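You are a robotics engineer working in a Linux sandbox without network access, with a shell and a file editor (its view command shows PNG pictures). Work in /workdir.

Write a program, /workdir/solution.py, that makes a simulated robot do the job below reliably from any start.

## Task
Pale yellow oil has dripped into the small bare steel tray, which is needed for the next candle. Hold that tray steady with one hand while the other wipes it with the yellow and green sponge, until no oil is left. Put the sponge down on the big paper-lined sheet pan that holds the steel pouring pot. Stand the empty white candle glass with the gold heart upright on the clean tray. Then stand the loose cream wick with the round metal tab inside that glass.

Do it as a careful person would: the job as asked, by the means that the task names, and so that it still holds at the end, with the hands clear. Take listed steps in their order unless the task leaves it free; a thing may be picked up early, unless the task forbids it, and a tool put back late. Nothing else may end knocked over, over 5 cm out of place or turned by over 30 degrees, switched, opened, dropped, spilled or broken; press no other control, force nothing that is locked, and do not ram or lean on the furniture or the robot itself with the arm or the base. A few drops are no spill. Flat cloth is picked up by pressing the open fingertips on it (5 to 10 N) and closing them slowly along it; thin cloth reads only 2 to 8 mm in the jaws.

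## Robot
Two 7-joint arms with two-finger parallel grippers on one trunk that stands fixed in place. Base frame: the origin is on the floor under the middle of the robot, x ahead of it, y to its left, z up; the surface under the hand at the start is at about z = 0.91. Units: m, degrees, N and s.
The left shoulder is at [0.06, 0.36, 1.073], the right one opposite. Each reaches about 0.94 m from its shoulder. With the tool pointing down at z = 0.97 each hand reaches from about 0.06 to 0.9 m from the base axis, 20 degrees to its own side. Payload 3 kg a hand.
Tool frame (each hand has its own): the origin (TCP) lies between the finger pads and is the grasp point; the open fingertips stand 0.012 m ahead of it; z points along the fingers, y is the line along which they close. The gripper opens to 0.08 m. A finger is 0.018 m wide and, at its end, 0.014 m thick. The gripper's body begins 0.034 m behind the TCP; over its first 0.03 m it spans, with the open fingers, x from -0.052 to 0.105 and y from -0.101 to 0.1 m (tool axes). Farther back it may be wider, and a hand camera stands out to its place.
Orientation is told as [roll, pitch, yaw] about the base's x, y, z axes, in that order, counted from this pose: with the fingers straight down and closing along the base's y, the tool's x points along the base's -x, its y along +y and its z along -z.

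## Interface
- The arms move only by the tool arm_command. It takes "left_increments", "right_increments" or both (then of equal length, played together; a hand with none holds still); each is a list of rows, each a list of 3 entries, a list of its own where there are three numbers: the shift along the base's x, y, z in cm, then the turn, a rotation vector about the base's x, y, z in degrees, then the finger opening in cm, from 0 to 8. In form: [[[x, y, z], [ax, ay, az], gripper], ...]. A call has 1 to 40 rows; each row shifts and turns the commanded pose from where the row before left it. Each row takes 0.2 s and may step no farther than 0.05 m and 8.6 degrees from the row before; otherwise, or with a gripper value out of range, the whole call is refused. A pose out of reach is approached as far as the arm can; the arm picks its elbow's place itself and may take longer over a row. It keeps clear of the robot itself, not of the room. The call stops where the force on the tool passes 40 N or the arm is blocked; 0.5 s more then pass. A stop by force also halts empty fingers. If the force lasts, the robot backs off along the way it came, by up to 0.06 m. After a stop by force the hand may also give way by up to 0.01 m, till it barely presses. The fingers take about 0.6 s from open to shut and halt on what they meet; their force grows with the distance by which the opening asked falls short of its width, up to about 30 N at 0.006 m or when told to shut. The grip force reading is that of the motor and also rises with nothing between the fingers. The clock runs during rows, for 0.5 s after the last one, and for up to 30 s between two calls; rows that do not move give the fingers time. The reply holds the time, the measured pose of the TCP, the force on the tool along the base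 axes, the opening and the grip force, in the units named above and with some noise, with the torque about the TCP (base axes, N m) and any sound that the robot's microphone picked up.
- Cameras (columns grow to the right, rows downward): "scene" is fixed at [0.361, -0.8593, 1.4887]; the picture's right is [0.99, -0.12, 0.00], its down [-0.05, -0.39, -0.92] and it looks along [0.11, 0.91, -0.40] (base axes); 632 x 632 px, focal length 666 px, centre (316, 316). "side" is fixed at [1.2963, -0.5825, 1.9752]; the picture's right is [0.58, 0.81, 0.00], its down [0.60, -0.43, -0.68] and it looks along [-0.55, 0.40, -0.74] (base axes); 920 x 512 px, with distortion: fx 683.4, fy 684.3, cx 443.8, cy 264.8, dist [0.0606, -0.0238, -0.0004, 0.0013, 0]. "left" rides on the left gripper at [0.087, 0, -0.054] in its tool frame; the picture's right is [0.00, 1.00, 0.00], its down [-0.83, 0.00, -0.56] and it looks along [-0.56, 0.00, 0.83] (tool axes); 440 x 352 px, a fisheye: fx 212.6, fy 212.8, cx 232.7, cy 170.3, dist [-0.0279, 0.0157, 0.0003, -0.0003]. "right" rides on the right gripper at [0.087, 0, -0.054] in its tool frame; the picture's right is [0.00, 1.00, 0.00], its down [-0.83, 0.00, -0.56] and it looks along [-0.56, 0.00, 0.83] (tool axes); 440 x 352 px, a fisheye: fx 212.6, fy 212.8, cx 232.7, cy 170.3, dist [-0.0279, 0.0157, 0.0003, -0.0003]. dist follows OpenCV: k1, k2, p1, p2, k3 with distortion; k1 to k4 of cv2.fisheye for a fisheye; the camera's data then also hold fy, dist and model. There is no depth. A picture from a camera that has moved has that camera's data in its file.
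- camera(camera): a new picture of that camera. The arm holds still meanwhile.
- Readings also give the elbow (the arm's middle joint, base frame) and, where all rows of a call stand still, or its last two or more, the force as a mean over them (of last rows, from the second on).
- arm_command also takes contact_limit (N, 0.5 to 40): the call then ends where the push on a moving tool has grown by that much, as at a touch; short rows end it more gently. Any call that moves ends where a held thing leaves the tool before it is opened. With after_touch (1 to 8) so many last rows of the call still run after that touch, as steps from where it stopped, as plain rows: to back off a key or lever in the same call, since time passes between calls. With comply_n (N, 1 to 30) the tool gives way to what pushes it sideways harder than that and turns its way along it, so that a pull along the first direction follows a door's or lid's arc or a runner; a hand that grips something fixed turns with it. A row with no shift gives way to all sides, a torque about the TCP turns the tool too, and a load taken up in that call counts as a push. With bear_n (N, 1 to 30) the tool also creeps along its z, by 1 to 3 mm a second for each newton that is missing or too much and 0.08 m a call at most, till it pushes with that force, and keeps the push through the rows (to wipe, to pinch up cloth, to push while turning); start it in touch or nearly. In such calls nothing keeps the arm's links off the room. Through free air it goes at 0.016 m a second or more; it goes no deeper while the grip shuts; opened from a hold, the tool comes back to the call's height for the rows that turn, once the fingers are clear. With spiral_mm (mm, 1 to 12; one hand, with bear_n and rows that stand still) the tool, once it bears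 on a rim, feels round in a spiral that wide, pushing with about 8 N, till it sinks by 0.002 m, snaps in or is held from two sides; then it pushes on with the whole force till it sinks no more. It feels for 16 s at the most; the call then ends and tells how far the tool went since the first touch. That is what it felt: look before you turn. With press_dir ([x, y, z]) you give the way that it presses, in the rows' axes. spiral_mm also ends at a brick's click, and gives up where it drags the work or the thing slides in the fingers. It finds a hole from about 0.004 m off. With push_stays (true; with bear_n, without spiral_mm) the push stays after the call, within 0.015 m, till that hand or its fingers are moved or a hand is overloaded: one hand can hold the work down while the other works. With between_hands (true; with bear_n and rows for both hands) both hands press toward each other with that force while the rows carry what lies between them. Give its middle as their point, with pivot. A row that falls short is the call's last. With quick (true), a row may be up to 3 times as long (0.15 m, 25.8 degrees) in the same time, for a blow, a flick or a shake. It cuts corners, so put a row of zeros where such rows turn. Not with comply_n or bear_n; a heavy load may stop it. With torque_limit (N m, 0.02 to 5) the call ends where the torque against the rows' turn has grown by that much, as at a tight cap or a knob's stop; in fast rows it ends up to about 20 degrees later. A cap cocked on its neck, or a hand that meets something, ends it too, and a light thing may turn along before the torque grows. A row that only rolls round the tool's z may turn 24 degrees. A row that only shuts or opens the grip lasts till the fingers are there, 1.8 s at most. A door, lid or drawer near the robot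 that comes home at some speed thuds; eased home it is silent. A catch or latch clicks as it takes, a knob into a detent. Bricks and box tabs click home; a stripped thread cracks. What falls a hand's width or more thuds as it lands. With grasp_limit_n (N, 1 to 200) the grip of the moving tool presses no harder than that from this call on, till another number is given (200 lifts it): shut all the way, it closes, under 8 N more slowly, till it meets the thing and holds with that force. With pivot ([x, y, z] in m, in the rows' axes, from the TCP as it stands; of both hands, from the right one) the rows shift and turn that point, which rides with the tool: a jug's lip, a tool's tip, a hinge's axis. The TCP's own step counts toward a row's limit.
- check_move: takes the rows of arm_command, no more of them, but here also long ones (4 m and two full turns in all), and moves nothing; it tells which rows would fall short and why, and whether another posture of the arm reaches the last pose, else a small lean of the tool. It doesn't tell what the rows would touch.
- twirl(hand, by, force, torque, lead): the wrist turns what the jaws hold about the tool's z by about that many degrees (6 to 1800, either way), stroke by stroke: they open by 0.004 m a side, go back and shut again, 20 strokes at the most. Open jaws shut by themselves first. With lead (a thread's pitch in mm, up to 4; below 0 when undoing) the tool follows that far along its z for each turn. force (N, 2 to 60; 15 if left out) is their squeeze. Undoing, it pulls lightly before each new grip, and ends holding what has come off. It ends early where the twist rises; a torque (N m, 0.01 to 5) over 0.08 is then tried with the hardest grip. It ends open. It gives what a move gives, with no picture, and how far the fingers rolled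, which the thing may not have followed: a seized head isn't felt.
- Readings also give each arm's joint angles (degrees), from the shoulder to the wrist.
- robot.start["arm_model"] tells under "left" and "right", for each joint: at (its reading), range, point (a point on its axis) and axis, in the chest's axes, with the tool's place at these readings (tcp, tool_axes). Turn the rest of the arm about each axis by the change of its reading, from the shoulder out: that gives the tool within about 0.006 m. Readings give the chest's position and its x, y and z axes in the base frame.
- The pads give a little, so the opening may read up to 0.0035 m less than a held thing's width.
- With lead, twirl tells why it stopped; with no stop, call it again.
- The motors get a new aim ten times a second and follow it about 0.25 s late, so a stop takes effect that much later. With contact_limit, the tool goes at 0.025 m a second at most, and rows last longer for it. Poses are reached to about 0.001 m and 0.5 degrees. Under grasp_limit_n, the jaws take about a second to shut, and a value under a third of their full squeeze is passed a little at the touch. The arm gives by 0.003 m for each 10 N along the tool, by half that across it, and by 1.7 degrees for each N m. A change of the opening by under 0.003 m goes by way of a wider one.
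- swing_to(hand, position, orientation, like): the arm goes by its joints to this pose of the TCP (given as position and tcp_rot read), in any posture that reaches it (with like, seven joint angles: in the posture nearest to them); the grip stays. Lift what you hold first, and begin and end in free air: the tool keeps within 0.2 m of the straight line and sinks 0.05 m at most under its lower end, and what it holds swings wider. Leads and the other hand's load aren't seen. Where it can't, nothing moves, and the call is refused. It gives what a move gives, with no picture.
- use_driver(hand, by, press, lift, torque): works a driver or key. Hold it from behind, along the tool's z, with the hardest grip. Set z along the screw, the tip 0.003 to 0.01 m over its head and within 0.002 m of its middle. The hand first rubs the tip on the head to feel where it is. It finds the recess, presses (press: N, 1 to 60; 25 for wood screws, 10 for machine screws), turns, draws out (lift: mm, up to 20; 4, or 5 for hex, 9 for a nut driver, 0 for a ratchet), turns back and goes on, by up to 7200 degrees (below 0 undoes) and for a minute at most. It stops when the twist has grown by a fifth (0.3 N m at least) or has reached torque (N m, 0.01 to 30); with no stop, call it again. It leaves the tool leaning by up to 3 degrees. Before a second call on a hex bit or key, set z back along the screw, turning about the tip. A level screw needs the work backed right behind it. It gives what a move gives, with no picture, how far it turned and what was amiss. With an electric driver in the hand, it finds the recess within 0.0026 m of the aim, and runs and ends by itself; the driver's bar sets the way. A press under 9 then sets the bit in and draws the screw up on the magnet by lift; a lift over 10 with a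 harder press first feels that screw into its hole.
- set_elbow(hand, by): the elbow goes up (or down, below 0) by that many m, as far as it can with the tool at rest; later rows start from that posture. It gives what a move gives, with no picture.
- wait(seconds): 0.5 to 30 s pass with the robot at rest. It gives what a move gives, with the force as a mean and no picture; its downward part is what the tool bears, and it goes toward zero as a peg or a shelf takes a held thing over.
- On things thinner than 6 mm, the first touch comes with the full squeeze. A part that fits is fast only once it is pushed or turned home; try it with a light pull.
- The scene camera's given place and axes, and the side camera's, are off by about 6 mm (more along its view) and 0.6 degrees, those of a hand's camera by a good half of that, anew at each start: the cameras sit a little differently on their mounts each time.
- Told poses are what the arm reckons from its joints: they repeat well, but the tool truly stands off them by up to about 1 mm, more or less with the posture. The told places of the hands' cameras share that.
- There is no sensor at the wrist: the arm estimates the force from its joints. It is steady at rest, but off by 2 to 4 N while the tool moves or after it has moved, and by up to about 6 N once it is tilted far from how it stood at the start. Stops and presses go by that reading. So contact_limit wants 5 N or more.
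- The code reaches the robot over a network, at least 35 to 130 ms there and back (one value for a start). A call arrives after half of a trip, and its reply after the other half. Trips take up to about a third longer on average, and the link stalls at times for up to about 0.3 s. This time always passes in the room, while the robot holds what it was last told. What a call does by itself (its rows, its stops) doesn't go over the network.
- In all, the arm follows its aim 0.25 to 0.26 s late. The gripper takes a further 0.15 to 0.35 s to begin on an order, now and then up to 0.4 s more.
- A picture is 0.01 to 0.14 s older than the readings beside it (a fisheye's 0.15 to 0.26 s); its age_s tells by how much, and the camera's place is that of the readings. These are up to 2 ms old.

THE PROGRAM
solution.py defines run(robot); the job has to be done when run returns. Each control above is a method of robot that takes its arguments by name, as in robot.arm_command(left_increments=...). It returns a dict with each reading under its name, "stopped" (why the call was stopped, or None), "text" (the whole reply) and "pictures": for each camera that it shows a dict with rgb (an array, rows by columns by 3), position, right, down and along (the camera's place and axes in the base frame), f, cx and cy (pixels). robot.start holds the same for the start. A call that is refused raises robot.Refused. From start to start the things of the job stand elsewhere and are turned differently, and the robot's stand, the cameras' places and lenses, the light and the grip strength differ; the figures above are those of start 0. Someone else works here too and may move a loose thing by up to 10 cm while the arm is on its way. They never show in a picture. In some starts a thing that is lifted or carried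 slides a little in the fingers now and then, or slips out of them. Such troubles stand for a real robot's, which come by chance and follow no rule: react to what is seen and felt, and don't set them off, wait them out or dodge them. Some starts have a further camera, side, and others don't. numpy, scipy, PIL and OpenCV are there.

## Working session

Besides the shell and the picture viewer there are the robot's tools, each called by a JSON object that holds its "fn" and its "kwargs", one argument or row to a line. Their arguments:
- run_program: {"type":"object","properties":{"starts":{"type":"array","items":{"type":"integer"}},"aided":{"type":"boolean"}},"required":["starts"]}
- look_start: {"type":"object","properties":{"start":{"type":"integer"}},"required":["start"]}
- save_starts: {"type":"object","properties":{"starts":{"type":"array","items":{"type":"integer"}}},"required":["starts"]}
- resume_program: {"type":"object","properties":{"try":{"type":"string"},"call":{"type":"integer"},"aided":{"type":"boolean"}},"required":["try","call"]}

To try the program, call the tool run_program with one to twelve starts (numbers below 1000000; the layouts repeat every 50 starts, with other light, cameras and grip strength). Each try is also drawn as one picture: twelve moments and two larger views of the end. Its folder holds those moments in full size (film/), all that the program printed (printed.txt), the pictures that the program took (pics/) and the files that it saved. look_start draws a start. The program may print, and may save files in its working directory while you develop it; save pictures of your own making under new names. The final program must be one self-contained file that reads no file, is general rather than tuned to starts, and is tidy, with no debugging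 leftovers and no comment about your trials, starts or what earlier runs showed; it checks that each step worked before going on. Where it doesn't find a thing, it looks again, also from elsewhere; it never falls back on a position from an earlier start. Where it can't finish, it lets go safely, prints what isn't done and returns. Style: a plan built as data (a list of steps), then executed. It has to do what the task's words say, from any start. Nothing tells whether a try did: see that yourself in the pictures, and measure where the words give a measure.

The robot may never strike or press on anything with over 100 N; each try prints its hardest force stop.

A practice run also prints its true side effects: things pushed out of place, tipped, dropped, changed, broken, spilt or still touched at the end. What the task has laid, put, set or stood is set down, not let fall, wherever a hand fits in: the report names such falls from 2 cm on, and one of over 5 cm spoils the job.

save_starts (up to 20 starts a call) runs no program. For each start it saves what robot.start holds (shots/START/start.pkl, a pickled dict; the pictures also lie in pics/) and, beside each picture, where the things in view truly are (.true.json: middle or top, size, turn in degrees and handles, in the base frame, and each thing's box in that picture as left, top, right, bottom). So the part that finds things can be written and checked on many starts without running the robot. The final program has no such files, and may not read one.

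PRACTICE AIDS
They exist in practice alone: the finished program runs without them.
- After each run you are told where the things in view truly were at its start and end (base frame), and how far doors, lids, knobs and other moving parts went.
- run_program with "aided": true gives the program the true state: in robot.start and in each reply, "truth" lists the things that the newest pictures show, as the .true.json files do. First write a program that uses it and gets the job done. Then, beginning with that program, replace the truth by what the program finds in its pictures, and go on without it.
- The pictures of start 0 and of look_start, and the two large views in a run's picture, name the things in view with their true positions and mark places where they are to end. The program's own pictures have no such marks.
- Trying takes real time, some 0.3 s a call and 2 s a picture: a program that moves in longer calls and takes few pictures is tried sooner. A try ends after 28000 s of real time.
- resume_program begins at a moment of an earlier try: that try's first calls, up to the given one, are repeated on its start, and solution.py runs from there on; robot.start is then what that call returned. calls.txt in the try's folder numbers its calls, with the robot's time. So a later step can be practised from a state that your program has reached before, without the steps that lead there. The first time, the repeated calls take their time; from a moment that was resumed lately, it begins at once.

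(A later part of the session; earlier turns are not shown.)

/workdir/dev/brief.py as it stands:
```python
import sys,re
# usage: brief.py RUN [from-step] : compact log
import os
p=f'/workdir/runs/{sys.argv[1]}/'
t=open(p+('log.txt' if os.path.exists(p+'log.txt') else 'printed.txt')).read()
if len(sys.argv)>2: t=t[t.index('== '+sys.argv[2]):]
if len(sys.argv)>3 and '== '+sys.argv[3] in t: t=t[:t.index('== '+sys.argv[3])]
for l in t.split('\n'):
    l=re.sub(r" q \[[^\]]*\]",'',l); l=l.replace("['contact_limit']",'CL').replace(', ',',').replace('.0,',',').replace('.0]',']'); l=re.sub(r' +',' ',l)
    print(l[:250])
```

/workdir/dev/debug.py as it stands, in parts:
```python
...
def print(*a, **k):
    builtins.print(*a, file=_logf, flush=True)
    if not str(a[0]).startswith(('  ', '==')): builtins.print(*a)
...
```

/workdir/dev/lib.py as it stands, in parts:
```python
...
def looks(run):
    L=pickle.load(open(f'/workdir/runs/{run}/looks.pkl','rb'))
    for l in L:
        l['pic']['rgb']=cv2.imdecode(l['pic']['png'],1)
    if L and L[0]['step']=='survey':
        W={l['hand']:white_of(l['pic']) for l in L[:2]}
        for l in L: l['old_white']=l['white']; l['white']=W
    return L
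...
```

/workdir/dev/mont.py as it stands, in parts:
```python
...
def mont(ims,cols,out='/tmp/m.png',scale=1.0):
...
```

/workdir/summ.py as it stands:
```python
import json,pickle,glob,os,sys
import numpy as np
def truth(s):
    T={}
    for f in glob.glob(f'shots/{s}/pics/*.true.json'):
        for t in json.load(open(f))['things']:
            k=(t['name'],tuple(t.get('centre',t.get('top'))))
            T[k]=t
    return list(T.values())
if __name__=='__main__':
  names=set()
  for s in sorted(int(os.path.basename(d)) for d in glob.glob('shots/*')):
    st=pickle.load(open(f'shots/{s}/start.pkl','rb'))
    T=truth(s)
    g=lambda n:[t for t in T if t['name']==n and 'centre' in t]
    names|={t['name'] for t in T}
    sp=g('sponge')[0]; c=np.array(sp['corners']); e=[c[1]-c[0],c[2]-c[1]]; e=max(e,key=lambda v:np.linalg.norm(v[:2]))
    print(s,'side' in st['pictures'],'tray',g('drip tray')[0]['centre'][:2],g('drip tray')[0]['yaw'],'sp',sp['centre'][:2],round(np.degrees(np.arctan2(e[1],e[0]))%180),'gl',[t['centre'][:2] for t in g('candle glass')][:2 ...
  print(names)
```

{"fn": "run_program", "kwargs": {
  "starts": [206,209,211,213,215,217,219,222,226,228,231,235]
}}

```text
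start 206: the program ran to its end; ended at 177 s after 114 calls; force stops 0; side effects: none; picture: runs/064_start206/film.png
truly, at the start (base frame, m): sponge middle [0.403, -0.249, 0.926]; drip tray middle [0.423, 0.095, 0.915], turned 157.0 degrees; front sheet pan top [0.735, -0.124, 0.912], turned -91.0 degrees; candle glass middle [0.716, -0.059, 0.956], turned -91.0 degrees; drip tray top [0.422, 0.092, 0.912], turned 157.0 degrees; tabbed wick middle [0.749, -0.127, 0.918], turned -91.0 degrees; stirring stick middle [0.74, -0.294, 0.914], turned -3.0 degrees; stirring stick middle [0.738, -0.243, 0.914], turned -2.0 degrees; candle glass middle [0.718, 0.043, 0.956], turned -91.0 degrees; sheet pan middle [0.735, -0.124, 0.923], turned -91.0 degrees; curled label strip middle [0.632, -0.019, 0.927], turned -91.0 degrees; parchment liner middle [0.743, -0.124, 0.914], its own corners [[0.59, 0.087, 0.913], [0.585, -0.331, 0.913], [0.889, -0.313, 0.932], [0.893, 0.061, 0.93]], 100% lying open; beaker middle [0.834, -0.236, 0.947], turned 95.0 degrees; beaker middle [0.838, -0.293, 0.947], turned 95.0 degrees; kitchen scale tare button middle [0.594, 0.415, 0.929], slid to -0.0 (shut 0.0, open 0.002)
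truly, at the end (base frame, m): sponge middle [0.649, -0.197, 0.929]; drip tray middle [0.424, 0.095, 0.915], turned 157.0 degrees; front sheet pan top [0.735, -0.124, 0.912], turned -91.0 degrees; candle glass middle [0.432, 0.1, 0.957], turned -63.0 degrees; drip tray top [0.422, 0.092, 0.912], turned 157.0 degrees; tabbed wick middle [0.445, 0.101, 1.005], turned 49.0 degrees; kitchen scale tare button middle [0.594, 0.415, 0.929], slid to -0.0 (shut 0.0, open 0.002); probe thermometer middle [0.6, 0.71, 0.917], turned -90.0 degrees; fig candle middle [0.63, -0.66, 0.954], turned -90.0 degrees; tool drawer middle [0.487, -0.53, 0.829], slid to 0.0 (shut 0.0, open 0.3); kitchen scale middle [0.68, 0.47, 0.919], turned -90.0 degrees
truly, parts that move: kitchen scale tare button slides from 0 (shut) to 2 (open) mm: -0 at the start, -0 to -0 on the way, -0 at the end; label drawer slides from 0 (shut) to 300 (open) mm: 0 at the start, 0 to 0 on the way, 0 at the end; tool drawer slides from 0 (shut) to 300 (open) mm: 0 at the start, 0 to 0 on the way, 0 at the end; thermometer key slides from 0 (shut) to 2 (open) mm: -0 at the start, -0 to -0 on the way, -0 at the end
Done.
END t 176.6

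start 209: the program ran to its end; ended at 166 s after 105 calls; force stops 0; side effects: none; picture: runs/064_start209/film.png
truly, at the start (base frame, m): sponge middle [0.426, -0.095, 0.926]; drip tray middle [0.538, 0.128, 0.915], turned -5.0 degrees; front sheet pan top [0.835, -0.074, 0.912], turned -91.0 degrees; candle glass middle [0.816, -0.009, 0.956], turned -91.0 degrees; drip tray top [0.538, 0.131, 0.912], turned -5.0 degrees; tabbed wick middle [0.849, -0.077, 0.918], turned -91.0 degrees; kitchen scale tare button middle [0.694, 0.465, 0.929], slid to -0.0 (shut 0.0, open 0.002)
truly, at the end (base frame, m): sponge middle [0.748, -0.144, 0.929]; drip tray middle [0.538, 0.128, 0.915], turned -5.0 degrees; front sheet pan top [0.835, -0.074, 0.912], turned -91.0 degrees; candle glass middle [0.534, 0.128, 0.957], turned -74.0 degrees; drip tray top [0.538, 0.131, 0.912], turned -5.0 degrees; tabbed wick middle [0.534, 0.131, 1.005], turned 61.0 degrees; kitchen scale tare button middle [0.694, 0.465, 0.929], slid to -0.0 (shut 0.0, open 0.002); tool drawer middle [0.587, -0.48, 0.829], slid to 0.0 (shut 0.0, open 0.3)
truly, parts that move: kitchen scale tare button slides from 0 (shut) to 2 (open) mm: -0 at the start, -0 to -0 on the way, -0 at the end; label drawer slides from 0 (shut) to 300 (open) mm: 0 at the start, 0 to 0 on the way, 0 at the end; tool drawer slides from 0 (shut) to 300 (open) mm: 0 at the start, 0 to 0 on the way, 0 at the end; thermometer key slides from 0 (shut) to 2 (open) mm: -0 at the start, -0 to -0 on the way, -0 at the end
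Done.
END t 166.1

start 211: the program ran to its end; ended at 161 s after 109 calls; force stops 0; side effects: none; picture: runs/064_start211/film.png
truly, at the start (base frame, m): sponge middle [0.481, -0.128, 0.926]; drip tray middle [0.52, 0.18, 0.915], turned -90.0 degrees; front sheet pan top [0.835, -0.024, 0.912], turned -91.0 degrees; candle glass middle [0.816, 0.041, 0.956], turned -91.0 degrees; drip tray top [0.523, 0.18, 0.912], turned -90.0 degrees; tabbed wick middle [0.849, -0.027, 0.918], turned -91.0 degrees; label drawer middle [0.587, 0.33, 0.829], slid to 0.0 (shut 0.0, open 0.3)
truly, at the end (base frame, m): sponge middle [0.75, -0.093, 0.929]; drip tray middle [0.52, 0.18, 0.915], turned -90.0 degrees; front sheet pan top [0.835, -0.024, 0.912], turned -91.0 degrees; candle glass middle [0.526, 0.188, 0.957], turned -76.0 degrees; drip tray top [0.523, 0.18, 0.912], turned -90.0 degrees; tabbed wick middle [0.531, 0.185, 1.005], turned 64.0 degrees; kitchen scale tare button middle [0.694, 0.515, 0.929], slid to -0.0 (shut 0.0, open 0.002); tool drawer middle [0.587, -0.43, 0.829], slid to 0.0 (shut 0.0, open 0.3); fig candle middle [0.73, -0.56, 0.954], turned -90.0 degrees
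truly, parts that move: label drawer slides from 0 (shut) to 300 (open) mm: 0 at the start, 0 to 0 on the way, 0 at the end; tool drawer slides from 0 (shut) to 300 (open) mm: 0 at the start, 0 to 0 on the way, 0 at the end; kitchen scale tare button slides from 0 (shut) to 2 (open) mm: -0 at the start, -0 to -0 on the way, -0 at the end; thermometer key slides from 0 (shut) to 2 (open) mm: -0 at the start, -0 to -0 on the way, -0 at the end
Done.
END t 161.0

start 213: the program ran to its end; ended at 177 s after 117 calls; force stops 0; side effects: none; picture: runs/064_start213/film.png
truly, at the start (base frame, m): sponge middle [0.453, -0.045, 0.926]; drip tray middle [0.52, 0.13, 0.915], turned -90.0 degrees; front sheet pan top [0.835, -0.074, 0.912], turned -91.0 degrees; candle glass middle [0.816, -0.009, 0.956], turned -91.0 degrees; drip tray top [0.523, 0.13, 0.912], turned -90.0 degrees; tabbed wick middle [0.849, -0.077, 0.918], turned -91.0 degrees; stirring stick middle [0.84, -0.244, 0.914], turned -3.0 degrees; stirring stick middle [0.838, -0.193, 0.914], turned -2.0 degrees; sheet pan middle [0.835, -0.074, 0.923], turned -91.0 degrees; curled label strip middle [0.732, 0.031, 0.927], turned -91.0 degrees; parchment liner middle [0.843, -0.074, 0.914], its own corners [[0.69, 0.137, 0.913], [0.685, -0.281, 0.913], [0.989, -0.263, 0.932], [0.993, 0.111, 0.93]], 100% lying open; beaker middle [0.938, -0.243, 0.947], turned 95.0 degrees; beaker middle [0.934, -0.186, 0.947], turned 95.0 degrees
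truly, at the end (base frame, m): sponge middle [0.731, -0.151, 0.929]; drip tray middle [0.52, 0.13, 0.915], turned -90.0 degrees; front sheet pan top [0.835, -0.074, 0.912], turned -91.0 degrees; candle glass middle [0.524, 0.139, 0.957], turned -71.0 degrees; drip tray top [0.523, 0.13, 0.912], turned -90.0 degrees; tabbed wick middle [0.522, 0.144, 1.005], turned 50.0 degrees; kitchen scale tare button middle [0.694, 0.465, 0.929], slid to -0.0 (shut 0.0, open 0.002); tool drawer middle [0.587, -0.48, 0.829], slid to 0.0 (shut 0.0, open 0.3)
truly, parts that move: kitchen scale tare button slides from 0 (shut) to 2 (open) mm: -0 at the start, -0 to -0 on the way, -0 at the end; label drawer slides from 0 (shut) to 300 (open) mm: 0 at the start, 0 to 0 on the way, 0 at the end; tool drawer slides from 0 (shut) to 300 (open) mm: 0 at the start, 0 to 0 on the way, 0 at the end; thermometer key slides from 0 (shut) to 2 (open) mm: -0 at the start, -0 to -0 on the way, -0 at the end
Done.
END t 177.1

start 215: the program ran to its end; ended at 165 s after 105 calls; force stops 0; side effects: none; picture: runs/064_start215/film.png
truly, at the start (base frame, m): sponge middle [0.452, -0.108, 0.926]; drip tray middle [0.486, 0.172, 0.915], turned 126.0 degrees; front sheet pan top [0.785, -0.024, 0.912], turned -91.0 degrees; candle glass middle [0.766, 0.041, 0.956], turned -91.0 degrees; drip tray top [0.484, 0.17, 0.912], turned 126.0 degrees; tabbed wick middle [0.799, -0.027, 0.918], turned -91.0 degrees; curled label strip middle [0.682, 0.081, 0.927], turned -91.0 degrees
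truly, at the end (base frame, m): sponge middle [0.697, -0.1, 0.929]; drip tray middle [0.486, 0.172, 0.915], turned 126.0 degrees; front sheet pan top [0.785, -0.024, 0.912], turned -91.0 degrees; candle glass middle [0.491, 0.174, 0.957], turned -70.0 degrees; drip tray top [0.484, 0.17, 0.912], turned 126.0 degrees; tabbed wick middle [0.492, 0.176, 1.005], turned 70.0 degrees; kitchen scale tare button middle [0.644, 0.515, 0.929], slid to -0.0 (shut 0.0, open 0.002); fig candle middle [0.68, -0.56, 0.954], turned -90.0 degrees; tool drawer middle [0.537, -0.43, 0.829], slid to 0.0 (shut 0.0, open 0.3)
truly, parts that move: label drawer slides from 0 (shut) to 300 (open) mm: 0 at the start, 0 to 0 on the way, 0 at the end; tool drawer slides from 0 (shut) to 300 (open) mm: 0 at the start, 0 to 0 on the way, 0 at the end; kitchen scale tare button slides from 0 (shut) to 2 (open) mm: -0 at the start, -0 to -0 on the way, -0 at the end; thermometer key slides from 0 (shut) to 2 (open) mm: -0 at the start, -0 to -0 on the way, -0 at the end
Done.
END t 165.0

start 217: the program ran to its end; ended at 161 s after 105 calls; force stops 0; side effects: none; picture: runs/064_start217/film.png
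truly, at the start (base frame, m): sponge middle [0.466, -0.141, 0.926]; drip tray middle [0.476, 0.137, 0.915], turned -96.0 degrees; front sheet pan top [0.785, -0.074, 0.912], turned -91.0 degrees; candle glass middle [0.766, -0.009, 0.956], turned -91.0 degrees; drip tray top [0.479, 0.137, 0.912], turned -96.0 degrees; tabbed wick middle [0.799, -0.077, 0.918], turned -91.0 degrees; stirring stick middle [0.788, -0.193, 0.914], turned -2.0 degrees; stirring stick middle [0.79, -0.244, 0.914], turned -3.0 degrees; sheet pan middle [0.785, -0.074, 0.923], turned -91.0 degrees; curled label strip middle [0.682, 0.031, 0.927], turned -91.0 degrees; parchment liner middle [0.793, -0.074, 0.914], its own corners [[0.64, 0.137, 0.913], [0.635, -0.281, 0.913], [0.939, -0.263, 0.932], [0.943, 0.111, 0.93]], 100% lying open; beaker middle [0.884, -0.186, 0.947], turned 95.0 degrees; beaker middle [0.888, -0.243, 0.947], turned 95.0 degrees
truly, at the end (base frame, m): sponge middle [0.701, -0.146, 0.929]; drip tray middle [0.476, 0.137, 0.915], turned -96.0 degrees; front sheet pan top [0.785, -0.074, 0.912], turned -91.0 degrees; candle glass middle [0.48, 0.138, 0.957], turned -68.0 degrees; drip tray top [0.479, 0.137, 0.912], turned -96.0 degrees; tabbed wick middle [0.49, 0.138, 1.005], turned 54.0 degrees; kitchen scale tare button middle [0.644, 0.465, 0.929], slid to -0.0 (shut 0.0, open 0.002); fig candle middle [0.68, -0.61, 0.954], turned -90.0 degrees; tool drawer middle [0.537, -0.48, 0.829], slid to 0.0 (shut 0.0, open 0.3); probe thermometer middle [0.65, 0.76, 0.917], turned -90.0 degrees
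truly, parts that move: label drawer slides from 0 (shut) to 300 (open) mm: 0 at the start, 0 to 0 on the way, 0 at the end; kitchen scale tare button slides from 0 (shut) to 2 (open) mm: -0 at the start, -0 to -0 on the way, -0 at the end; tool drawer slides from 0 (shut) to 300 (open) mm: 0 at the start, 0 to 0 on the way, 0 at the end; thermometer key slides from 0 (shut) to 2 (open) mm: -0 at the start, -0 to -0 on the way, -0 at the end
Done.
END t 160.7

start 219: the program ran to its end; ended at 183 s after 119 calls; force stops 0; side effects: none; picture: runs/064_start219/film.png
truly, at the start (base frame, m): sponge middle [0.437, -0.108, 0.926]; drip tray middle [0.483, 0.122, 0.915], turned 174.0 degrees; front sheet pan top [0.785, -0.074, 0.912], turned -91.0 degrees; candle glass middle [0.766, -0.009, 0.956], turned -91.0 degrees; drip tray top [0.483, 0.119, 0.912], turned 174.0 degrees; tabbed wick middle [0.799, -0.077, 0.918], turned -91.0 degrees; curled label strip middle [0.682, 0.031, 0.927], turned -91.0 degrees; candle glass middle [0.768, 0.093, 0.956], turned -91.0 degrees; kitchen scale tare button middle [0.644, 0.465, 0.929], slid to -0.0 (shut 0.0, open 0.002); label drawer middle [0.537, 0.28, 0.829], slid to 0.0 (shut 0.0, open 0.3)
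truly, at the end (base frame, m): sponge middle [0.7, -0.145, 0.929]; drip tray middle [0.483, 0.122, 0.915], turned 174.0 degrees; front sheet pan top [0.785, -0.074, 0.912], turned -91.0 degrees; candle glass middle [0.487, 0.124, 0.957], turned -70.0 degrees; drip tray top [0.483, 0.119, 0.912], turned 174.0 degrees; tabbed wick middle [0.493, 0.127, 1.005], turned 56.0 degrees; kitchen scale tare button middle [0.644, 0.465, 0.929], slid to -0.0 (shut 0.0, open 0.002); fig candle middle [0.68, -0.61, 0.954], turned -90.0 degrees; tool drawer middle [0.537, -0.48, 0.829], slid to 0.0 (shut 0.0, open 0.3); thermometer key middle [0.65, 0.662, 0.924], slid to -0.0 (shut 0.0, open 0.002); probe thermometer middle [0.65, 0.76, 0.917], turned -90.0 degrees
truly, parts that move: kitchen scale tare button slides from 0 (shut) to 2 (open) mm: -0 at the start, -0 to -0 on the way, -0 at the end; label drawer slides from 0 (shut) to 300 (open) mm: 0 at the start, 0 to 0 on the way, 0 at the end; tool drawer slides from 0 (shut) to 300 (open) mm: 0 at the start, 0 to 0 on the way, 0 at the end; thermometer key slides from 0 (shut) to 2 (open) mm: -0 at the start, -0 to -0 on the way, -0 at the end
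the glass has slid in the fingers and is gripped anew
Done.
END t 182.6

start 222: the program ran to its end; ended at 161 s after 109 calls; force stops 0; side effects: none; picture: runs/064_start222/film.png
truly, at the start (base frame, m): sponge middle [0.344, -0.037, 0.926]; drip tray middle [0.42, 0.18, 0.915], turned -90.0 degrees; front sheet pan top [0.735, -0.024, 0.912], turned -91.0 degrees; candle glass middle [0.716, 0.041, 0.956], turned -91.0 degrees; drip tray top [0.423, 0.18, 0.912], turned -90.0 degrees; tabbed wick middle [0.749, -0.027, 0.918], turned -91.0 degrees; curled label strip middle [0.632, 0.081, 0.927], turned -91.0 degrees; candle glass middle [0.718, 0.143, 0.956], turned -91.0 degrees; label drawer middle [0.487, 0.33, 0.829], slid to 0.0 (shut 0.0, open 0.3); kitchen scale tare button middle [0.594, 0.515, 0.929], slid to -0.0 (shut 0.0, open 0.002); pouring pot middle [0.819, 0.08, 0.972], turned 89.0 degrees
truly, at the end (base frame, m): sponge middle [0.642, -0.096, 0.929]; drip tray middle [0.42, 0.18, 0.915], turned -90.0 degrees; front sheet pan top [0.735, -0.024, 0.912], turned -91.0 degrees; candle glass middle [0.425, 0.194, 0.957], turned -74.0 degrees; drip tray top [0.423, 0.18, 0.912], turned -90.0 degrees; tabbed wick middle [0.423, 0.185, 1.005], turned 56.0 degrees; kitchen scale tare button middle [0.594, 0.515, 0.929], slid to -0.0 (shut 0.0, open 0.002); fig candle middle [0.63, -0.56, 0.954], turned -90.0 degrees; tool drawer middle [0.487, -0.43, 0.829], slid to 0.0 (shut 0.0, open 0.3); pine candle middle [0.65, -0.68, 0.954], turned -90.0 degrees; kitchen scale middle [0.68, 0.57, 0.919], turned -90.0 degrees; label drawer middle [0.487, 0.33, 0.829], slid to 0.0 (shut 0.0, open 0.3); probe thermometer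 middle [0.6, 0.81, 0.917], turned -90.0 degrees; wooden lid middle [0.63, -0.8, 1.0], turned -90.0 degrees
truly, parts that move: label drawer slides from 0 (shut) to 300 (open) mm: 0 at the start, 0 to 0 on the way, 0 at the end; kitchen scale tare button slides from 0 (shut) to 2 (open) mm: -0 at the start, -0 to -0 on the way, -0 at the end; thermometer key slides from 0 (shut) to 2 (open) mm: -0 at the start, -0 to -0 on the way, -0 at the end; tool drawer slides from 0 (shut) to 300 (open) mm: 0 at the start, 0 to 0 on the way, 0 at the end
Done.
END t 161.4

start 226: the program ran to its end; ended at 161 s after 107 calls; force stops 0; side effects: none; picture: runs/064_start226/film.png
truly, at the start (base frame, m): sponge middle [0.352, -0.125, 0.926]; drip tray middle [0.41, 0.095, 0.915], turned 150.0 degrees; front sheet pan top [0.735, -0.124, 0.912], turned -91.0 degrees; candle glass middle [0.716, -0.059, 0.956], turned -91.0 degrees; drip tray top [0.409, 0.092, 0.912], turned 150.0 degrees; tabbed wick middle [0.749, -0.127, 0.918], turned -91.0 degrees; kitchen scale tare button middle [0.594, 0.415, 0.929], slid to -0.0 (shut 0.0, open 0.002); stirring stick middle [0.738, -0.243, 0.914], turned -2.0 degrees; stirring stick middle [0.74, -0.294, 0.914], turned -3.0 degrees; sheet pan middle [0.735, -0.124, 0.923], turned -91.0 degrees; curled label strip middle [0.632, -0.019, 0.927], turned -91.0 degrees; parchment liner middle [0.743, -0.124, 0.914], its own corners [[0.59, 0.087, 0.913], [0.585, -0.331, 0.913], [0.889, -0.313, 0.932], [0.893, 0.061, 0.93]], 100% lying open; candle glass middle [0.718, 0.043, 0.956], turned -91.0 degrees; beaker middle [0.834, -0.236, 0.947], turned 95.0 degrees; beaker middle [0.838, -0.293, 0.947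], turned 95.0 degrees; kitchen scale middle [0.68, 0.47, 0.919], turned -90.0 degrees
truly, at the end (base frame, m): sponge middle [0.65, -0.196, 0.929]; drip tray middle [0.41, 0.095, 0.915], turned 150.0 degrees; front sheet pan top [0.735, -0.124, 0.912], turned -91.0 degrees; candle glass middle [0.411, 0.102, 0.957], turned -76.0 degrees; drip tray top [0.409, 0.092, 0.912], turned 150.0 degrees; tabbed wick middle [0.411, 0.099, 1.005], turned 47.0 degrees; kitchen scale tare button middle [0.594, 0.415, 0.929], slid to -0.0 (shut 0.0, open 0.002); probe thermometer middle [0.6, 0.71, 0.917], turned -90.0 degrees; fig candle middle [0.63, -0.66, 0.954], turned -90.0 degrees; tool drawer middle [0.487, -0.53, 0.829], slid to 0.0 (shut 0.0, open 0.3); kitchen scale middle [0.68, 0.47, 0.919], turned -90.0 degrees
truly, parts that move: kitchen scale tare button slides from 0 (shut) to 2 (open) mm: -0 at the start, -0 to -0 on the way, -0 at the end; label drawer slides from 0 (shut) to 300 (open) mm: 0 at the start, 0 to 0 on the way, 0 at the end; tool drawer slides from 0 (shut) to 300 (open) mm: 0 at the start, 0 to 0 on the way, 0 at the end; thermometer key slides from 0 (shut) to 2 (open) mm: -0 at the start, -0 to -0 on the way, -0 at the end
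Done.
END t 161.3

start 228: the program ran to its end; ended at 277 s after 175 calls; force stops 0; side effects: wick a1 is still touched; picture: runs/064_start228/film.png
truly, at the start (base frame, m): sponge middle [0.467, -0.154, 0.926]; drip tray middle [0.454, 0.12, 0.915], turned 126.0 degrees; front sheet pan top [0.785, -0.074, 0.912], turned -91.0 degrees; candle glass middle [0.766, -0.009, 0.956], turned -91.0 degrees; drip tray top [0.452, 0.118, 0.912], turned 126.0 degrees; tabbed wick middle [0.799, -0.077, 0.918], turned -91.0 degrees; curled label strip middle [0.682, 0.031, 0.927], turned -91.0 degrees; candle glass middle [0.768, 0.093, 0.956], turned -91.0 degrees; kitchen scale tare button middle [0.644, 0.465, 0.929], slid to -0.0 (shut 0.0, open 0.002); label drawer middle [0.537, 0.28, 0.829], slid to 0.0 (shut 0.0, open 0.3)
truly, at the end (base frame, m): sponge middle [0.705, -0.148, 0.929]; drip tray middle [0.454, 0.12, 0.915], turned 126.0 degrees; front sheet pan top [0.785, -0.074, 0.912], turned -91.0 degrees; candle glass middle [0.458, 0.127, 0.957], turned -80.0 degrees; drip tray top [0.452, 0.118, 0.912], turned 126.0 degrees; tabbed wick middle [0.411, -0.445, 1.197], turned -1.0 degrees; kitchen scale tare button middle [0.644, 0.465, 0.929], slid to -0.0 (shut 0.0, open 0.002); fig candle middle [0.68, -0.61, 0.954], turned -90.0 degrees; tool drawer middle [0.537, -0.48, 0.829], slid to 0.0 (shut 0.0, open 0.3); thermometer key middle [0.65, 0.662, 0.924], slid to -0.0 (shut 0.0, open 0.002); probe thermometer middle [0.65, 0.76, 0.917], turned -90.0 degrees
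truly, parts that move: kitchen scale tare button slides from 0 (shut) to 2 (open) mm: -0 at the start, -0 to -0 on the way, -0 at the end; label drawer slides from 0 (shut) to 300 (open) mm: 0 at the start, 0 to 0 on the way, 0 at the end; tool drawer slides from 0 (shut) to 300 (open) mm: 0 at the start, 0 to 0 on the way, 0 at the end; thermometer key slides from 0 (shut) to 2 (open) mm: -0 at the start, -0 to -0 on the way, -0 at the end
stand the wick in the glass: the right hand didn't close on the wick
stand the wick in the glass: the wick can't be seen
stand the wick in the glass: the wick can't be seen
stand the wick in the glass: the wick can't be seen
stand the wick in the glass: the wick can't be seen
stand the wick in the glass: the wick can't be seen
Not done: stand the wick in the glass
END t 276.6

start 231: the program ran to its end; ended at 157 s after 106 calls; force stops 0; side effects: none; picture: runs/064_start231/film.png
truly, at the start (base frame, m): sponge middle [0.488, -0.093, 0.926]; drip tray middle [0.411, 0.144, 0.915], turned -54.0 degrees; front sheet pan top [0.735, -0.074, 0.912], turned -91.0 degrees; candle glass middle [0.716, -0.009, 0.956], turned -91.0 degrees; drip tray top [0.413, 0.146, 0.912], turned -54.0 degrees; tabbed wick middle [0.749, -0.077, 0.918], turned -91.0 degrees; stirring stick middle [0.74, -0.244, 0.914], turned -3.0 degrees; stirring stick middle [0.738, -0.193, 0.914], turned -2.0 degrees; curled label strip middle [0.632, 0.031, 0.927], turned -91.0 degrees; candle glass middle [0.718, 0.093, 0.956], turned -91.0 degrees; sheet pan middle [0.735, -0.074, 0.923], turned -91.0 degrees; parchment liner middle [0.743, -0.074, 0.914], its own corners [[0.59, 0.137, 0.913], [0.585, -0.281, 0.913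], [0.889, -0.263, 0.932], [0.893, 0.111, 0.93]], 100% lying open; beaker middle [0.834, -0.186, 0.947], turned 95.0 degrees; beaker middle [0.838, -0.243, 0.947], turned 95.0 degrees; kitchen scale tare button middle [0.594, 0.465, 0.929], slid to -0.0 (shut 0.0, open 0.002)
truly, at the end (base frame, m): sponge middle [0.649, -0.146, 0.929]; drip tray middle [0.411, 0.144, 0.915], turned -54.0 degrees; front sheet pan top [0.735, -0.074, 0.912], turned -91.0 degrees; candle glass middle [0.409, 0.142, 0.957], turned -61.0 degrees; drip tray top [0.414, 0.146, 0.912], turned -54.0 degrees; tabbed wick middle [0.409, 0.141, 1.005], turned 54.0 degrees; kitchen scale tare button middle [0.594, 0.465, 0.929], slid to -0.0 (shut 0.0, open 0.002); fig candle middle [0.63, -0.61, 0.954], turned -90.0 degrees; thermometer key middle [0.6, 0.662, 0.924], slid to -0.0 (shut 0.0, open 0.002); tool drawer middle [0.487, -0.48, 0.829], slid to 0.0 (shut 0.0, open 0.3); probe thermometer middle [0.6, 0.76, 0.917], turned -90.0 degrees; kitchen scale middle [0.68, 0.52, 0.919], turned -90.0 degrees; pine candle middle [0.65, -0.73, 0.954], turned -90.0 degrees
truly, parts that move: kitchen scale tare button slides from 0 (shut) to 2 (open) mm: -0 at the start, -0 to -0 on the way, -0 at the end; label drawer slides from 0 (shut) to 300 (open) mm: 0 at the start, 0 to 0 on the way, 0 at the end; tool drawer slides from 0 (shut) to 300 (open) mm: 0 at the start, 0 to 0 on the way, 0 at the end; thermometer key slides from 0 (shut) to 2 (open) mm: -0 at the start, -0 to -0 on the way, -0 at the end
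Done.
END t 156.7

start 235: the program ran to its end; ended at 188 s after 114 calls; force stops 0; side effects: none; picture: runs/064_start235/film.png
truly, at the start (base frame, m): sponge middle [0.467, -0.163, 0.926]; drip tray middle [0.473, 0.113, 0.915], turned 150.0 degrees; front sheet pan top [0.785, -0.074, 0.912], turned -91.0 degrees; candle glass middle [0.766, -0.009, 0.956], turned -91.0 degrees; drip tray top [0.472, 0.11, 0.912], turned 150.0 degrees; tabbed wick middle [0.799, -0.077, 0.918], turned -91.0 degrees; curled label strip middle [0.682, 0.031, 0.927], turned -91.0 degrees; candle glass middle [0.768, 0.093, 0.956], turned -91.0 degrees
truly, at the end (base frame, m): sponge middle [0.702, -0.145, 0.929]; drip tray middle [0.473, 0.113, 0.915], turned 150.0 degrees; front sheet pan top [0.785, -0.074, 0.912], turned -91.0 degrees; candle glass middle [0.474, 0.115, 0.957], turned -90.0 degrees; drip tray top [0.471, 0.11, 0.912], turned 150.0 degrees; tabbed wick middle [0.474, 0.119, 1.005], turned 45.0 degrees; kitchen scale tare button middle [0.644, 0.465, 0.929], slid to -0.0 (shut 0.0, open 0.002); fig candle middle [0.68, -0.61, 0.954], turned -90.0 degrees; tool drawer middle [0.537, -0.48, 0.829], slid to 0.0 (shut 0.0, open 0.3); probe thermometer middle [0.65, 0.76, 0.917], turned -90.0 degrees
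truly, parts that move: label drawer slides from 0 (shut) to 300 (open) mm: 0 at the start, 0 to 0 on the way, 0 at the end; tool drawer slides from 0 (shut) to 300 (open) mm: 0 at the start, 0 to 0 on the way, 0 at the end; kitchen scale tare button slides from 0 (shut) to 2 (open) mm: -0 at the start, -0 to -0 on the way, -0 at the end; thermometer key slides from 0 (shut) to 2 (open) mm: -0 at the start, -0 to -0 on the way, -0 at the end
stand the glass on the tray: the glass has left the right hand
Done.
END t 187.8
```

```bash
cd /workdir; python dev/brief.py 064_start228 take_wick | cut -c1-190 | head -24; echo; python dev/brief.py 064_start235 take_glass check_glass_on_tray | cut -c1-170 | head -24; cd dev; python - <<'E'
from lib import *
L=looks('064_start228'); ks=[k for k,l in enumerate(L) if l['step']=='take_wick'][:3]; print(ks)
mont([L[k]['pic']['rgb'][...,::-1] for k in ks],3,scale=1.3)
E
```

```text
== take_wick_out_of_glass t=90.3 
== take_wick t=90.3 
 93.2 r n9 [0.7552,-0.0808,1.0358] [-14,-3,-0] e0.8 F [0.4,-0.7,-0.2] w 0.0235 0.0 
 93.2 l n5 [0.38,0.5006,1.2196] [-45,0,0] e0.7 F [0.6,0.3,-0.3] w 0.0737 0.1 
 > find_lying_wick [17] tab[0.7252,-0.077,0.9215] z[1,-0.03,-0.05] x[-0.03,-0.99,-0.16] mid[0.8004,-0.0829,0.917] fit [0.85,0.85,0.55,0.53,0.44,0.43] 
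 94.8 r n3 [0.754,-0.0837,0.963] [-14,-3,0] e1.5 F [1.1,0.9,1.8] w 0.0235 0.1 
 97.7 r n12 [0.7531,-0.0831,0.9263] [-14,-3,0] e8.3 F [0,-1.1,2.1] w 0.0235 0.0 CL stopped in row 12 (right hand): touch,as far along as the tool got 
 98.5 r n1 [0.753,-0.0831,0.9264] [-14,-3,0] e0.5 F [0.2,-0.4,1.5] w 0.0235 0.1 
stand the wick in the glass: the right hand didn't close on the wick
 103.3 r n6 [0.7525,-0.0839,1.0399] [-14,-3,0] e0.5 F [0.6,-1.6,-1.4] w 0.024 0.1 
== take_wick_out_of_glass t=103.3 
== take_wick t=103.3 
 104.3 r n1 [0.7527,-0.0829,1.0362] [-14,-3,0] e0.5 F [0.4,-0.3,-0.1] w 0.024 0.1 
 104.3 l n1 [0.3797,0.5006,1.2196] [-45,0,0] e0.8 F [1,0.2,-0.5] w 0.0737 0.0 
 > find_lying_wick [18] None fit [0.31,0.27,0.18,0.17,0.17,0.15] 
 106.4 r n5 [0.7174,-0.0901,1.15] [10,5,0] e0.6 F [-0.4,1,-0.4] w 0.024 0.1 
 106.4 l n1 [0.3801,0.4994,1.2209] [-45,-0,-0] e1.1 F [0.3,0.9,-0.4] w 0.0737 0.0 
 > find_lying_wick [19] None fit [0.39,0.37,0.34,0.33,0.29,0.24] 
 108.9 r n3 [0.64,-0.1492,1.1494] [10,5,-0] e1.0 F [0.3,1,-0.6] w 0.024 0.1 
 108.9 l n1 [0.38,0.5003,1.2195] [-45,0,0] e0.6 F [0.5,0.4,0.6] w 0.0737 0.1 
 > find_lying_wick [20] None fit [0.36,0.35,0.33,0.24,0.22,0.22] 
 111.8 r n6 [0.6191,0.0824,1.1504] [10,5,0] e0.9 F [0.2,0.2,1.2] w 0.024 0.0 
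 111.8 l n1 [0.38,0.4996,1.2203] [-45,0,0] e0.5 F [0,0.2,-0.3] w 0.0737 0.1 
 > find_lying_wick [21] None fit [0.41,0.39,0.37,0.37,0.35,0.35] 

== take_glass t=64.1 
 69.0 r n16 [0.7831,-0.0421,1.0743] [26,-22,-0] e1.0 F [-0.3,0.6,0.2] w 0.034 0.1 
 69.0 l n19 [0.3795,0.4997,1.2205] [-45,0,-0] e0.8 F [-1.6,-1,-1] w 0.0737 0.0 
 > find_glass [11] [0.77,-0.006] fit [0.85,-0.46] 
 70.7 r n2 [0.7872,-0.04,1.0215] [27,-22,-0] e0.5 F [0.8,1.1,-0.4] w 0.034 0.0 
 73.7 r n12 [0.7869,-0.0401,0.9759] [26,-22,0] e1.1 F [-0.5,0.1,0.7] w 0.034 0.0 CL 
 > glass_hang 0.046
 76.9 r n4 [0.7873,-0.0396,1.0227] [26,-22,0] e0.9 F [0.3,1.1,0.7] w 0.0 28.5 
stand the glass on the tray: the glass has left the right hand
== take_glass t=76.9 
 79.0 r n6 [0.7071,-0.0676,1.1501] [10,5,0] e0.9 F [1,0.7,-0.7] w 0.034 0.1 
 79.0 l n1 [0.3805,0.5003,1.2195] [-45,0,-0] e0.8 F [-2.2,0,-1.9] w 0.0737 0.1 
 > find_glass [13] [0.7756,-0.0056] fit [0.91,-0.39] 
 82.5 r n4 [0.7918,-0.0395,1.0743] [26,-22,0] e1.0 F [0.7,0.3,1.3] w 0.034 0.0 
 82.5 l n1 [0.3795,0.5,1.2201] [-45,-0,0] e0.5 F [-1.3,-0.2,-1.9] w 0.0737 0.1 
 > find_glass [14] [0.7794,-0.0025] fit [0.86,-0.52] 
 84.2 r n2 [0.7965,-0.0365,1.0211] [26,-22,0] e0.3 F [-0.1,0.6,0.4] w 0.034 0.0 
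 87.2 r n12 [0.7963,-0.0363,0.9761] [27,-22,-0] e0.9 F [0.2,-1.1,0.4] w 0.034 0.0 CL 
 > glass_hang 0.045
 90.6 r n4 [0.7959,-0.0375,1.0218] [27,-22,-0] e1.1 F [1.2,-0.4,-3.8] w 0.0053 36.8 
 > glass_hang 0.047
== stand_glass_on_tray t=90.6 
 95.2 r n19 [0.5013,0.0891,1.019] [49,-22,0] e0.4 F [1.1,-0.6,-1.5] w 0.005 37.0 
 96.2 r n1 [0.5014,0.0894,1.0184] [49,-22,-0] e0.9 F [-0.7,-0.4,-1.1] w 0.005 37.0 
[17, 18, 19]
```

View /tmp/m.png

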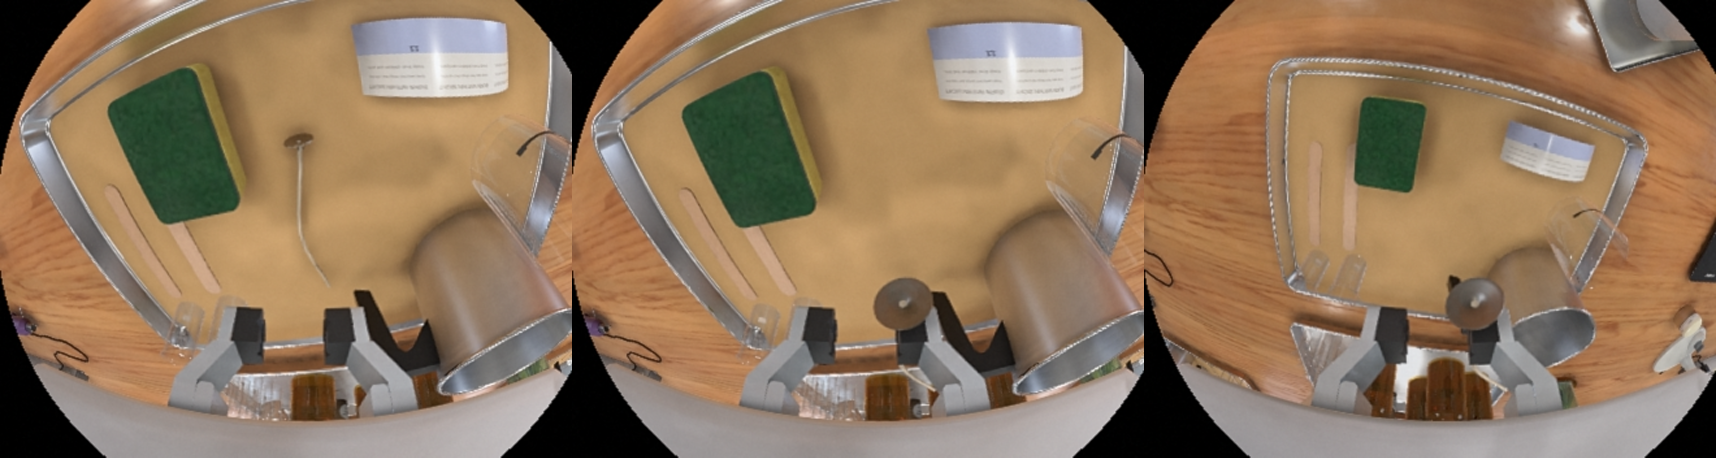

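```bash
cd /workdir; wc -l src/*.py; cat src/d_arms.py
```

```text
  272 src/a_geometry.py
  357 src/b_view.py
  128 src/c_choices.py
  190 src/d_arms.py
  515 src/e_steps.py
 1462 total


# ---------------------------------------------------------------- moving and looking

SAFE_Z = 1.08
PARK = {hand: Pose([0.38, 0.50 * SIDE[hand], 1.22], -45 * SIDE[hand]) for hand in HANDS}
SPONGE_BALLS = np.array([[x * 0.95 - 0.003, y, 0.01 + x * 0.31, 0.022]
                         for x in (-0.032, 0, 0.032) for y in (-0.015, 0.015)])


class Trouble(Exception):
    """A step didn't work. The message tells what was seen or felt."""


def rows_between(start, goal, step):
    yaw, pitch, roll = np.abs(goal.angles - start.angles)
    return max(length(goal.position - start.position) / step, math.hypot(yaw + roll, pitch) / 8.4)


def steps_along(start, path, step):
    """The poses, one for each row, that lead from the start through the path."""
    poses = [start]
    for goal in path:
        last = poses[-1]
        shift, turn = goal.position - last.position, goal.angles - last.angles
        count = math.ceil(rows_between(last, goal, step) - 0.02)
        poses += [Pose(last.position + shift * k / count, *(last.angles + turn * k / count))
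                  for k in range(1, count + 1)]
    return poses


class Arms:
    """Both arms, moved through poses in the base frame."""

    def __init__(self, robot):
        self.robot, self.readings = robot, robot.start
        self.white = {hand: white_of(robot.start['pictures'][hand]) for hand in HANDS}
        self.opening = {hand: 0.08 for hand in HANDS}
        self.load = {hand: None for hand in HANDS}
        self.taken_at = {}      # for each hand: the pose in which it took its load
        self.loose_at = {}      # for each thing that has come loose: where the hand was

    def pose(self, hand):
        roll, pitch, yaw = self.readings[hand + '_tcp_rot']
        joints = self.readings[hand + '_joint angles']
        wound = SIDE[hand] * (joints[6] - joints[0] - joints[2])
        return Pose(self.readings[hand + '_position'], wound + wrap(yaw - wound), pitch, roll)

    def width(self, hand):
        return self.readings[hand + '_grip_width']

    def holds(self, hand, thing):
        """Whether the jaws read as they do with this thing between them."""
        width = self.width(hand)
        if thing == 'sponge':
            return self.readings[hand + '_finger_force'] > 2.5 and width < 0.06
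        return (0.003 if thing == 'glass' else 0.0002) < width < 0.009

    def view(self, hand, picture):
        """The picture without the robot's own parts, unless the wick is held in front of them."""
        if 'wick' in self.load.values():
            return View(picture, self.white[hand])
        own = finger_balls(self.width(hand))
        own = np.vstack([own, SPONGE_BALLS]) if self.load[hand] == 'sponge' else own
        other = arm_balls(OTHER[hand], self.pose(OTHER[hand]), self.width(OTHER[hand]))
        return View(picture, self.white[hand], np.vstack([balls_on(self.pose(hand), own), other]))

    def look(self, hand):
        return self.view(hand, self.robot.camera(camera=hand)['pictures'][hand])

    def _send(self, tracks, **options):
        """Plays one list of poses for each hand, all of one length. Returns why it stopped, or None."""
        rows = {hand + '_increments': [
            [(100 * (b.position - a.position)).tolist(),
             Rotation.from_matrix(b.axes @ a.axes.T).as_rotvec(degrees=True).tolist(), 100 * self.opening[hand]]
            for a, b in zip(track, track[1:])] for hand, track in tracks.items()}
        for first in range(0, max(len(part) for part in rows.values()), 40):
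            self.readings = self.robot.arm_command(**{key: part[first:first + 40] for key, part in rows.items()},
                                                   **options)
            for hand in tracks:
                thing = self.load[hand]
                if thing and not self.holds(hand, thing):
                    self.load[hand], self.loose_at[thing] = None, self.pose(hand).position
                    raise Trouble(f'the {thing} has left the {hand} hand')
            if self.readings['stopped']:
                return self.readings['stopped']
        return None

    def _play(self, tracks, rest, **options):
        """Plays the tracks, then so many rows at rest. It goes on where a load has only shifted in the jaws."""
        count = max(len(track) for track in tracks.values()) + rest
        tracks = {hand: track + track[-1:] * (count - len(track)) for hand, track in tracks.items()}
        for _ in range(12):
            stopped = self._send(tracks, **options)
            if 'left the tool' not in (stopped or ''):
                break
            away = np.sum([[rows_between(self.pose(hand), pose, 0.04) for pose in track]
                           for hand, track in tracks.items()], 0)
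            row = away.argmin()
            if away[row:].max() < 0.25:
                return None
            tracks = {hand: [self.pose(hand)] + track[row:] for hand, track in tracks.items()}
        return stopped

    def _follow(self, tracks, rest, slack=0.02, **options):
        stopped = self._play(tracks, rest, **options)
        if stopped:
            raise Trouble(f'a move was stopped: {stopped}')
        for hand, track in tracks.items():
            if length(self.pose(hand).position - track[-1].position) > slack:
                raise Trouble(f'the {hand} hand fell short of its goal')

    def go(self, hand, *path, step=0.04, rest=1, **options):
        self._follow({hand: steps_along(self.pose(hand), path, step)}, rest, **options)

    def feel(self, hand, goal, force=6, step=0.004):
        """Goes slowly toward the goal, and tells whether it touched something on the way."""
        return bool(self._play({hand: steps_along(self.pose(hand), [goal], step)}, 0, contact_limit=force))

    def feel_lightly(self, hand, goal):
        """The same for a frail load. So small a force may be noise, so it has to come twice at one height."""
        last = math.inf
        for force in (2.5, 2.5, 3, 3, 3.5, 4, 5):
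            if not self.feel(hand, goal, force, 0.001):
                break
            stop = self.pose(hand)
            if abs(stop.position[2] - last) < 0.0008:
                return True
            last = stop.position[2]
            self.go(hand, stop.shifted(0.007 * UP), stop.shifted(0.004 * UP), step=0.004, rest=0)
        return False

    def set_opening(self, hand, opening, rest=1):
        """A stop halts the jaws on their way, so the order is then given again."""
        self.opening[hand] = opening
        for _ in range(3):
            if not self._send({hand: [self.pose(hand)] * (rest + 1)}):
                break

    def lower_elbow(self, hand, by):
        self.readings = self.robot.set_elbow(hand=hand, by=-by)

    def closes_on(self, hand, thing, opening=0.0):
        """Closes the jaws and tells whether they have the thing. If not, they open again."""
        before = self.opening[hand]
        self.set_opening(hand, opening, 2)
        if not self.holds(hand, thing):
            self.set_opening(hand, before, 2)
            return False
        self.load[hand], self.taken_at[hand] = thing, self.pose(hand)
        return True

    def seize(self, hand, thing, opening=0.0):
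        if not self.closes_on(hand, thing, opening):
            raise Trouble(f"the {hand} hand didn't close on the {thing}")

    def release(self, hand, *openings):
        self.load[hand] = None
        for opening in openings:
            self.set_opening(hand, opening)

    def route(self, hand, goal, height=SAFE_Z):
        """A path to the goal that does its long way and its turning above the things on the table."""
        start = self.pose(hand)
        if length(goal.position[:2] - start.position[:2]) < 0.03 and length(goal.angles - start.angles) < 20:
            return [goal]
        lifted = [pose.at_height(height) for pose in (start, goal) if pose.position[2] < height - 0.005]
        return [within_reach(hand, pose) for pose in lifted] + [goal]

    def travel(self, hand, goal, other_goal=None, height=SAFE_Z, step=0.04):
        """Takes the hand to the goal. The other one goes to its own goal, or out of the way, and starts first."""
        other = OTHER[hand]
        own = steps_along(self.pose(hand), self.route(hand, goal, height), step)
        first = steps_along(self.pose(other), self.route(other, other_goal or PARK[other], height), 0.04)
        balls = [[arm_balls(h, pose, self.opening[h]) for pose in track] for h, track in ((hand, own), (other, first))]

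        def gap(row, other_row):
            return gap_between(balls[0][np.clip(row, 0, len(own) - 1)], balls[1][min(other_row, len(first) - 1)])

        wanted = min(0.05, gap(0, 0), gap(len(own), len(first))) - 0.005
        delay = next((delay for delay in range(0, len(first), 2)
                      if all(gap(row - delay, row) > wanted for row in range(len(own) + delay))), len(first))
        self._follow({hand: own[:1] * delay + own, other: first}, 1)

    def rise(self):
        """Lifts the empty hands straight up from whatever they are at."""
        low = [hand for hand in HANDS if self.load[hand] is None and self.pose(hand).position[2] < 1.02]
        if low:
            self._play({hand: steps_along(self.pose(hand), [within_reach(hand, self.pose(hand).at_height(1.04))], 0.02)
                        for hand in low}, 0)
```

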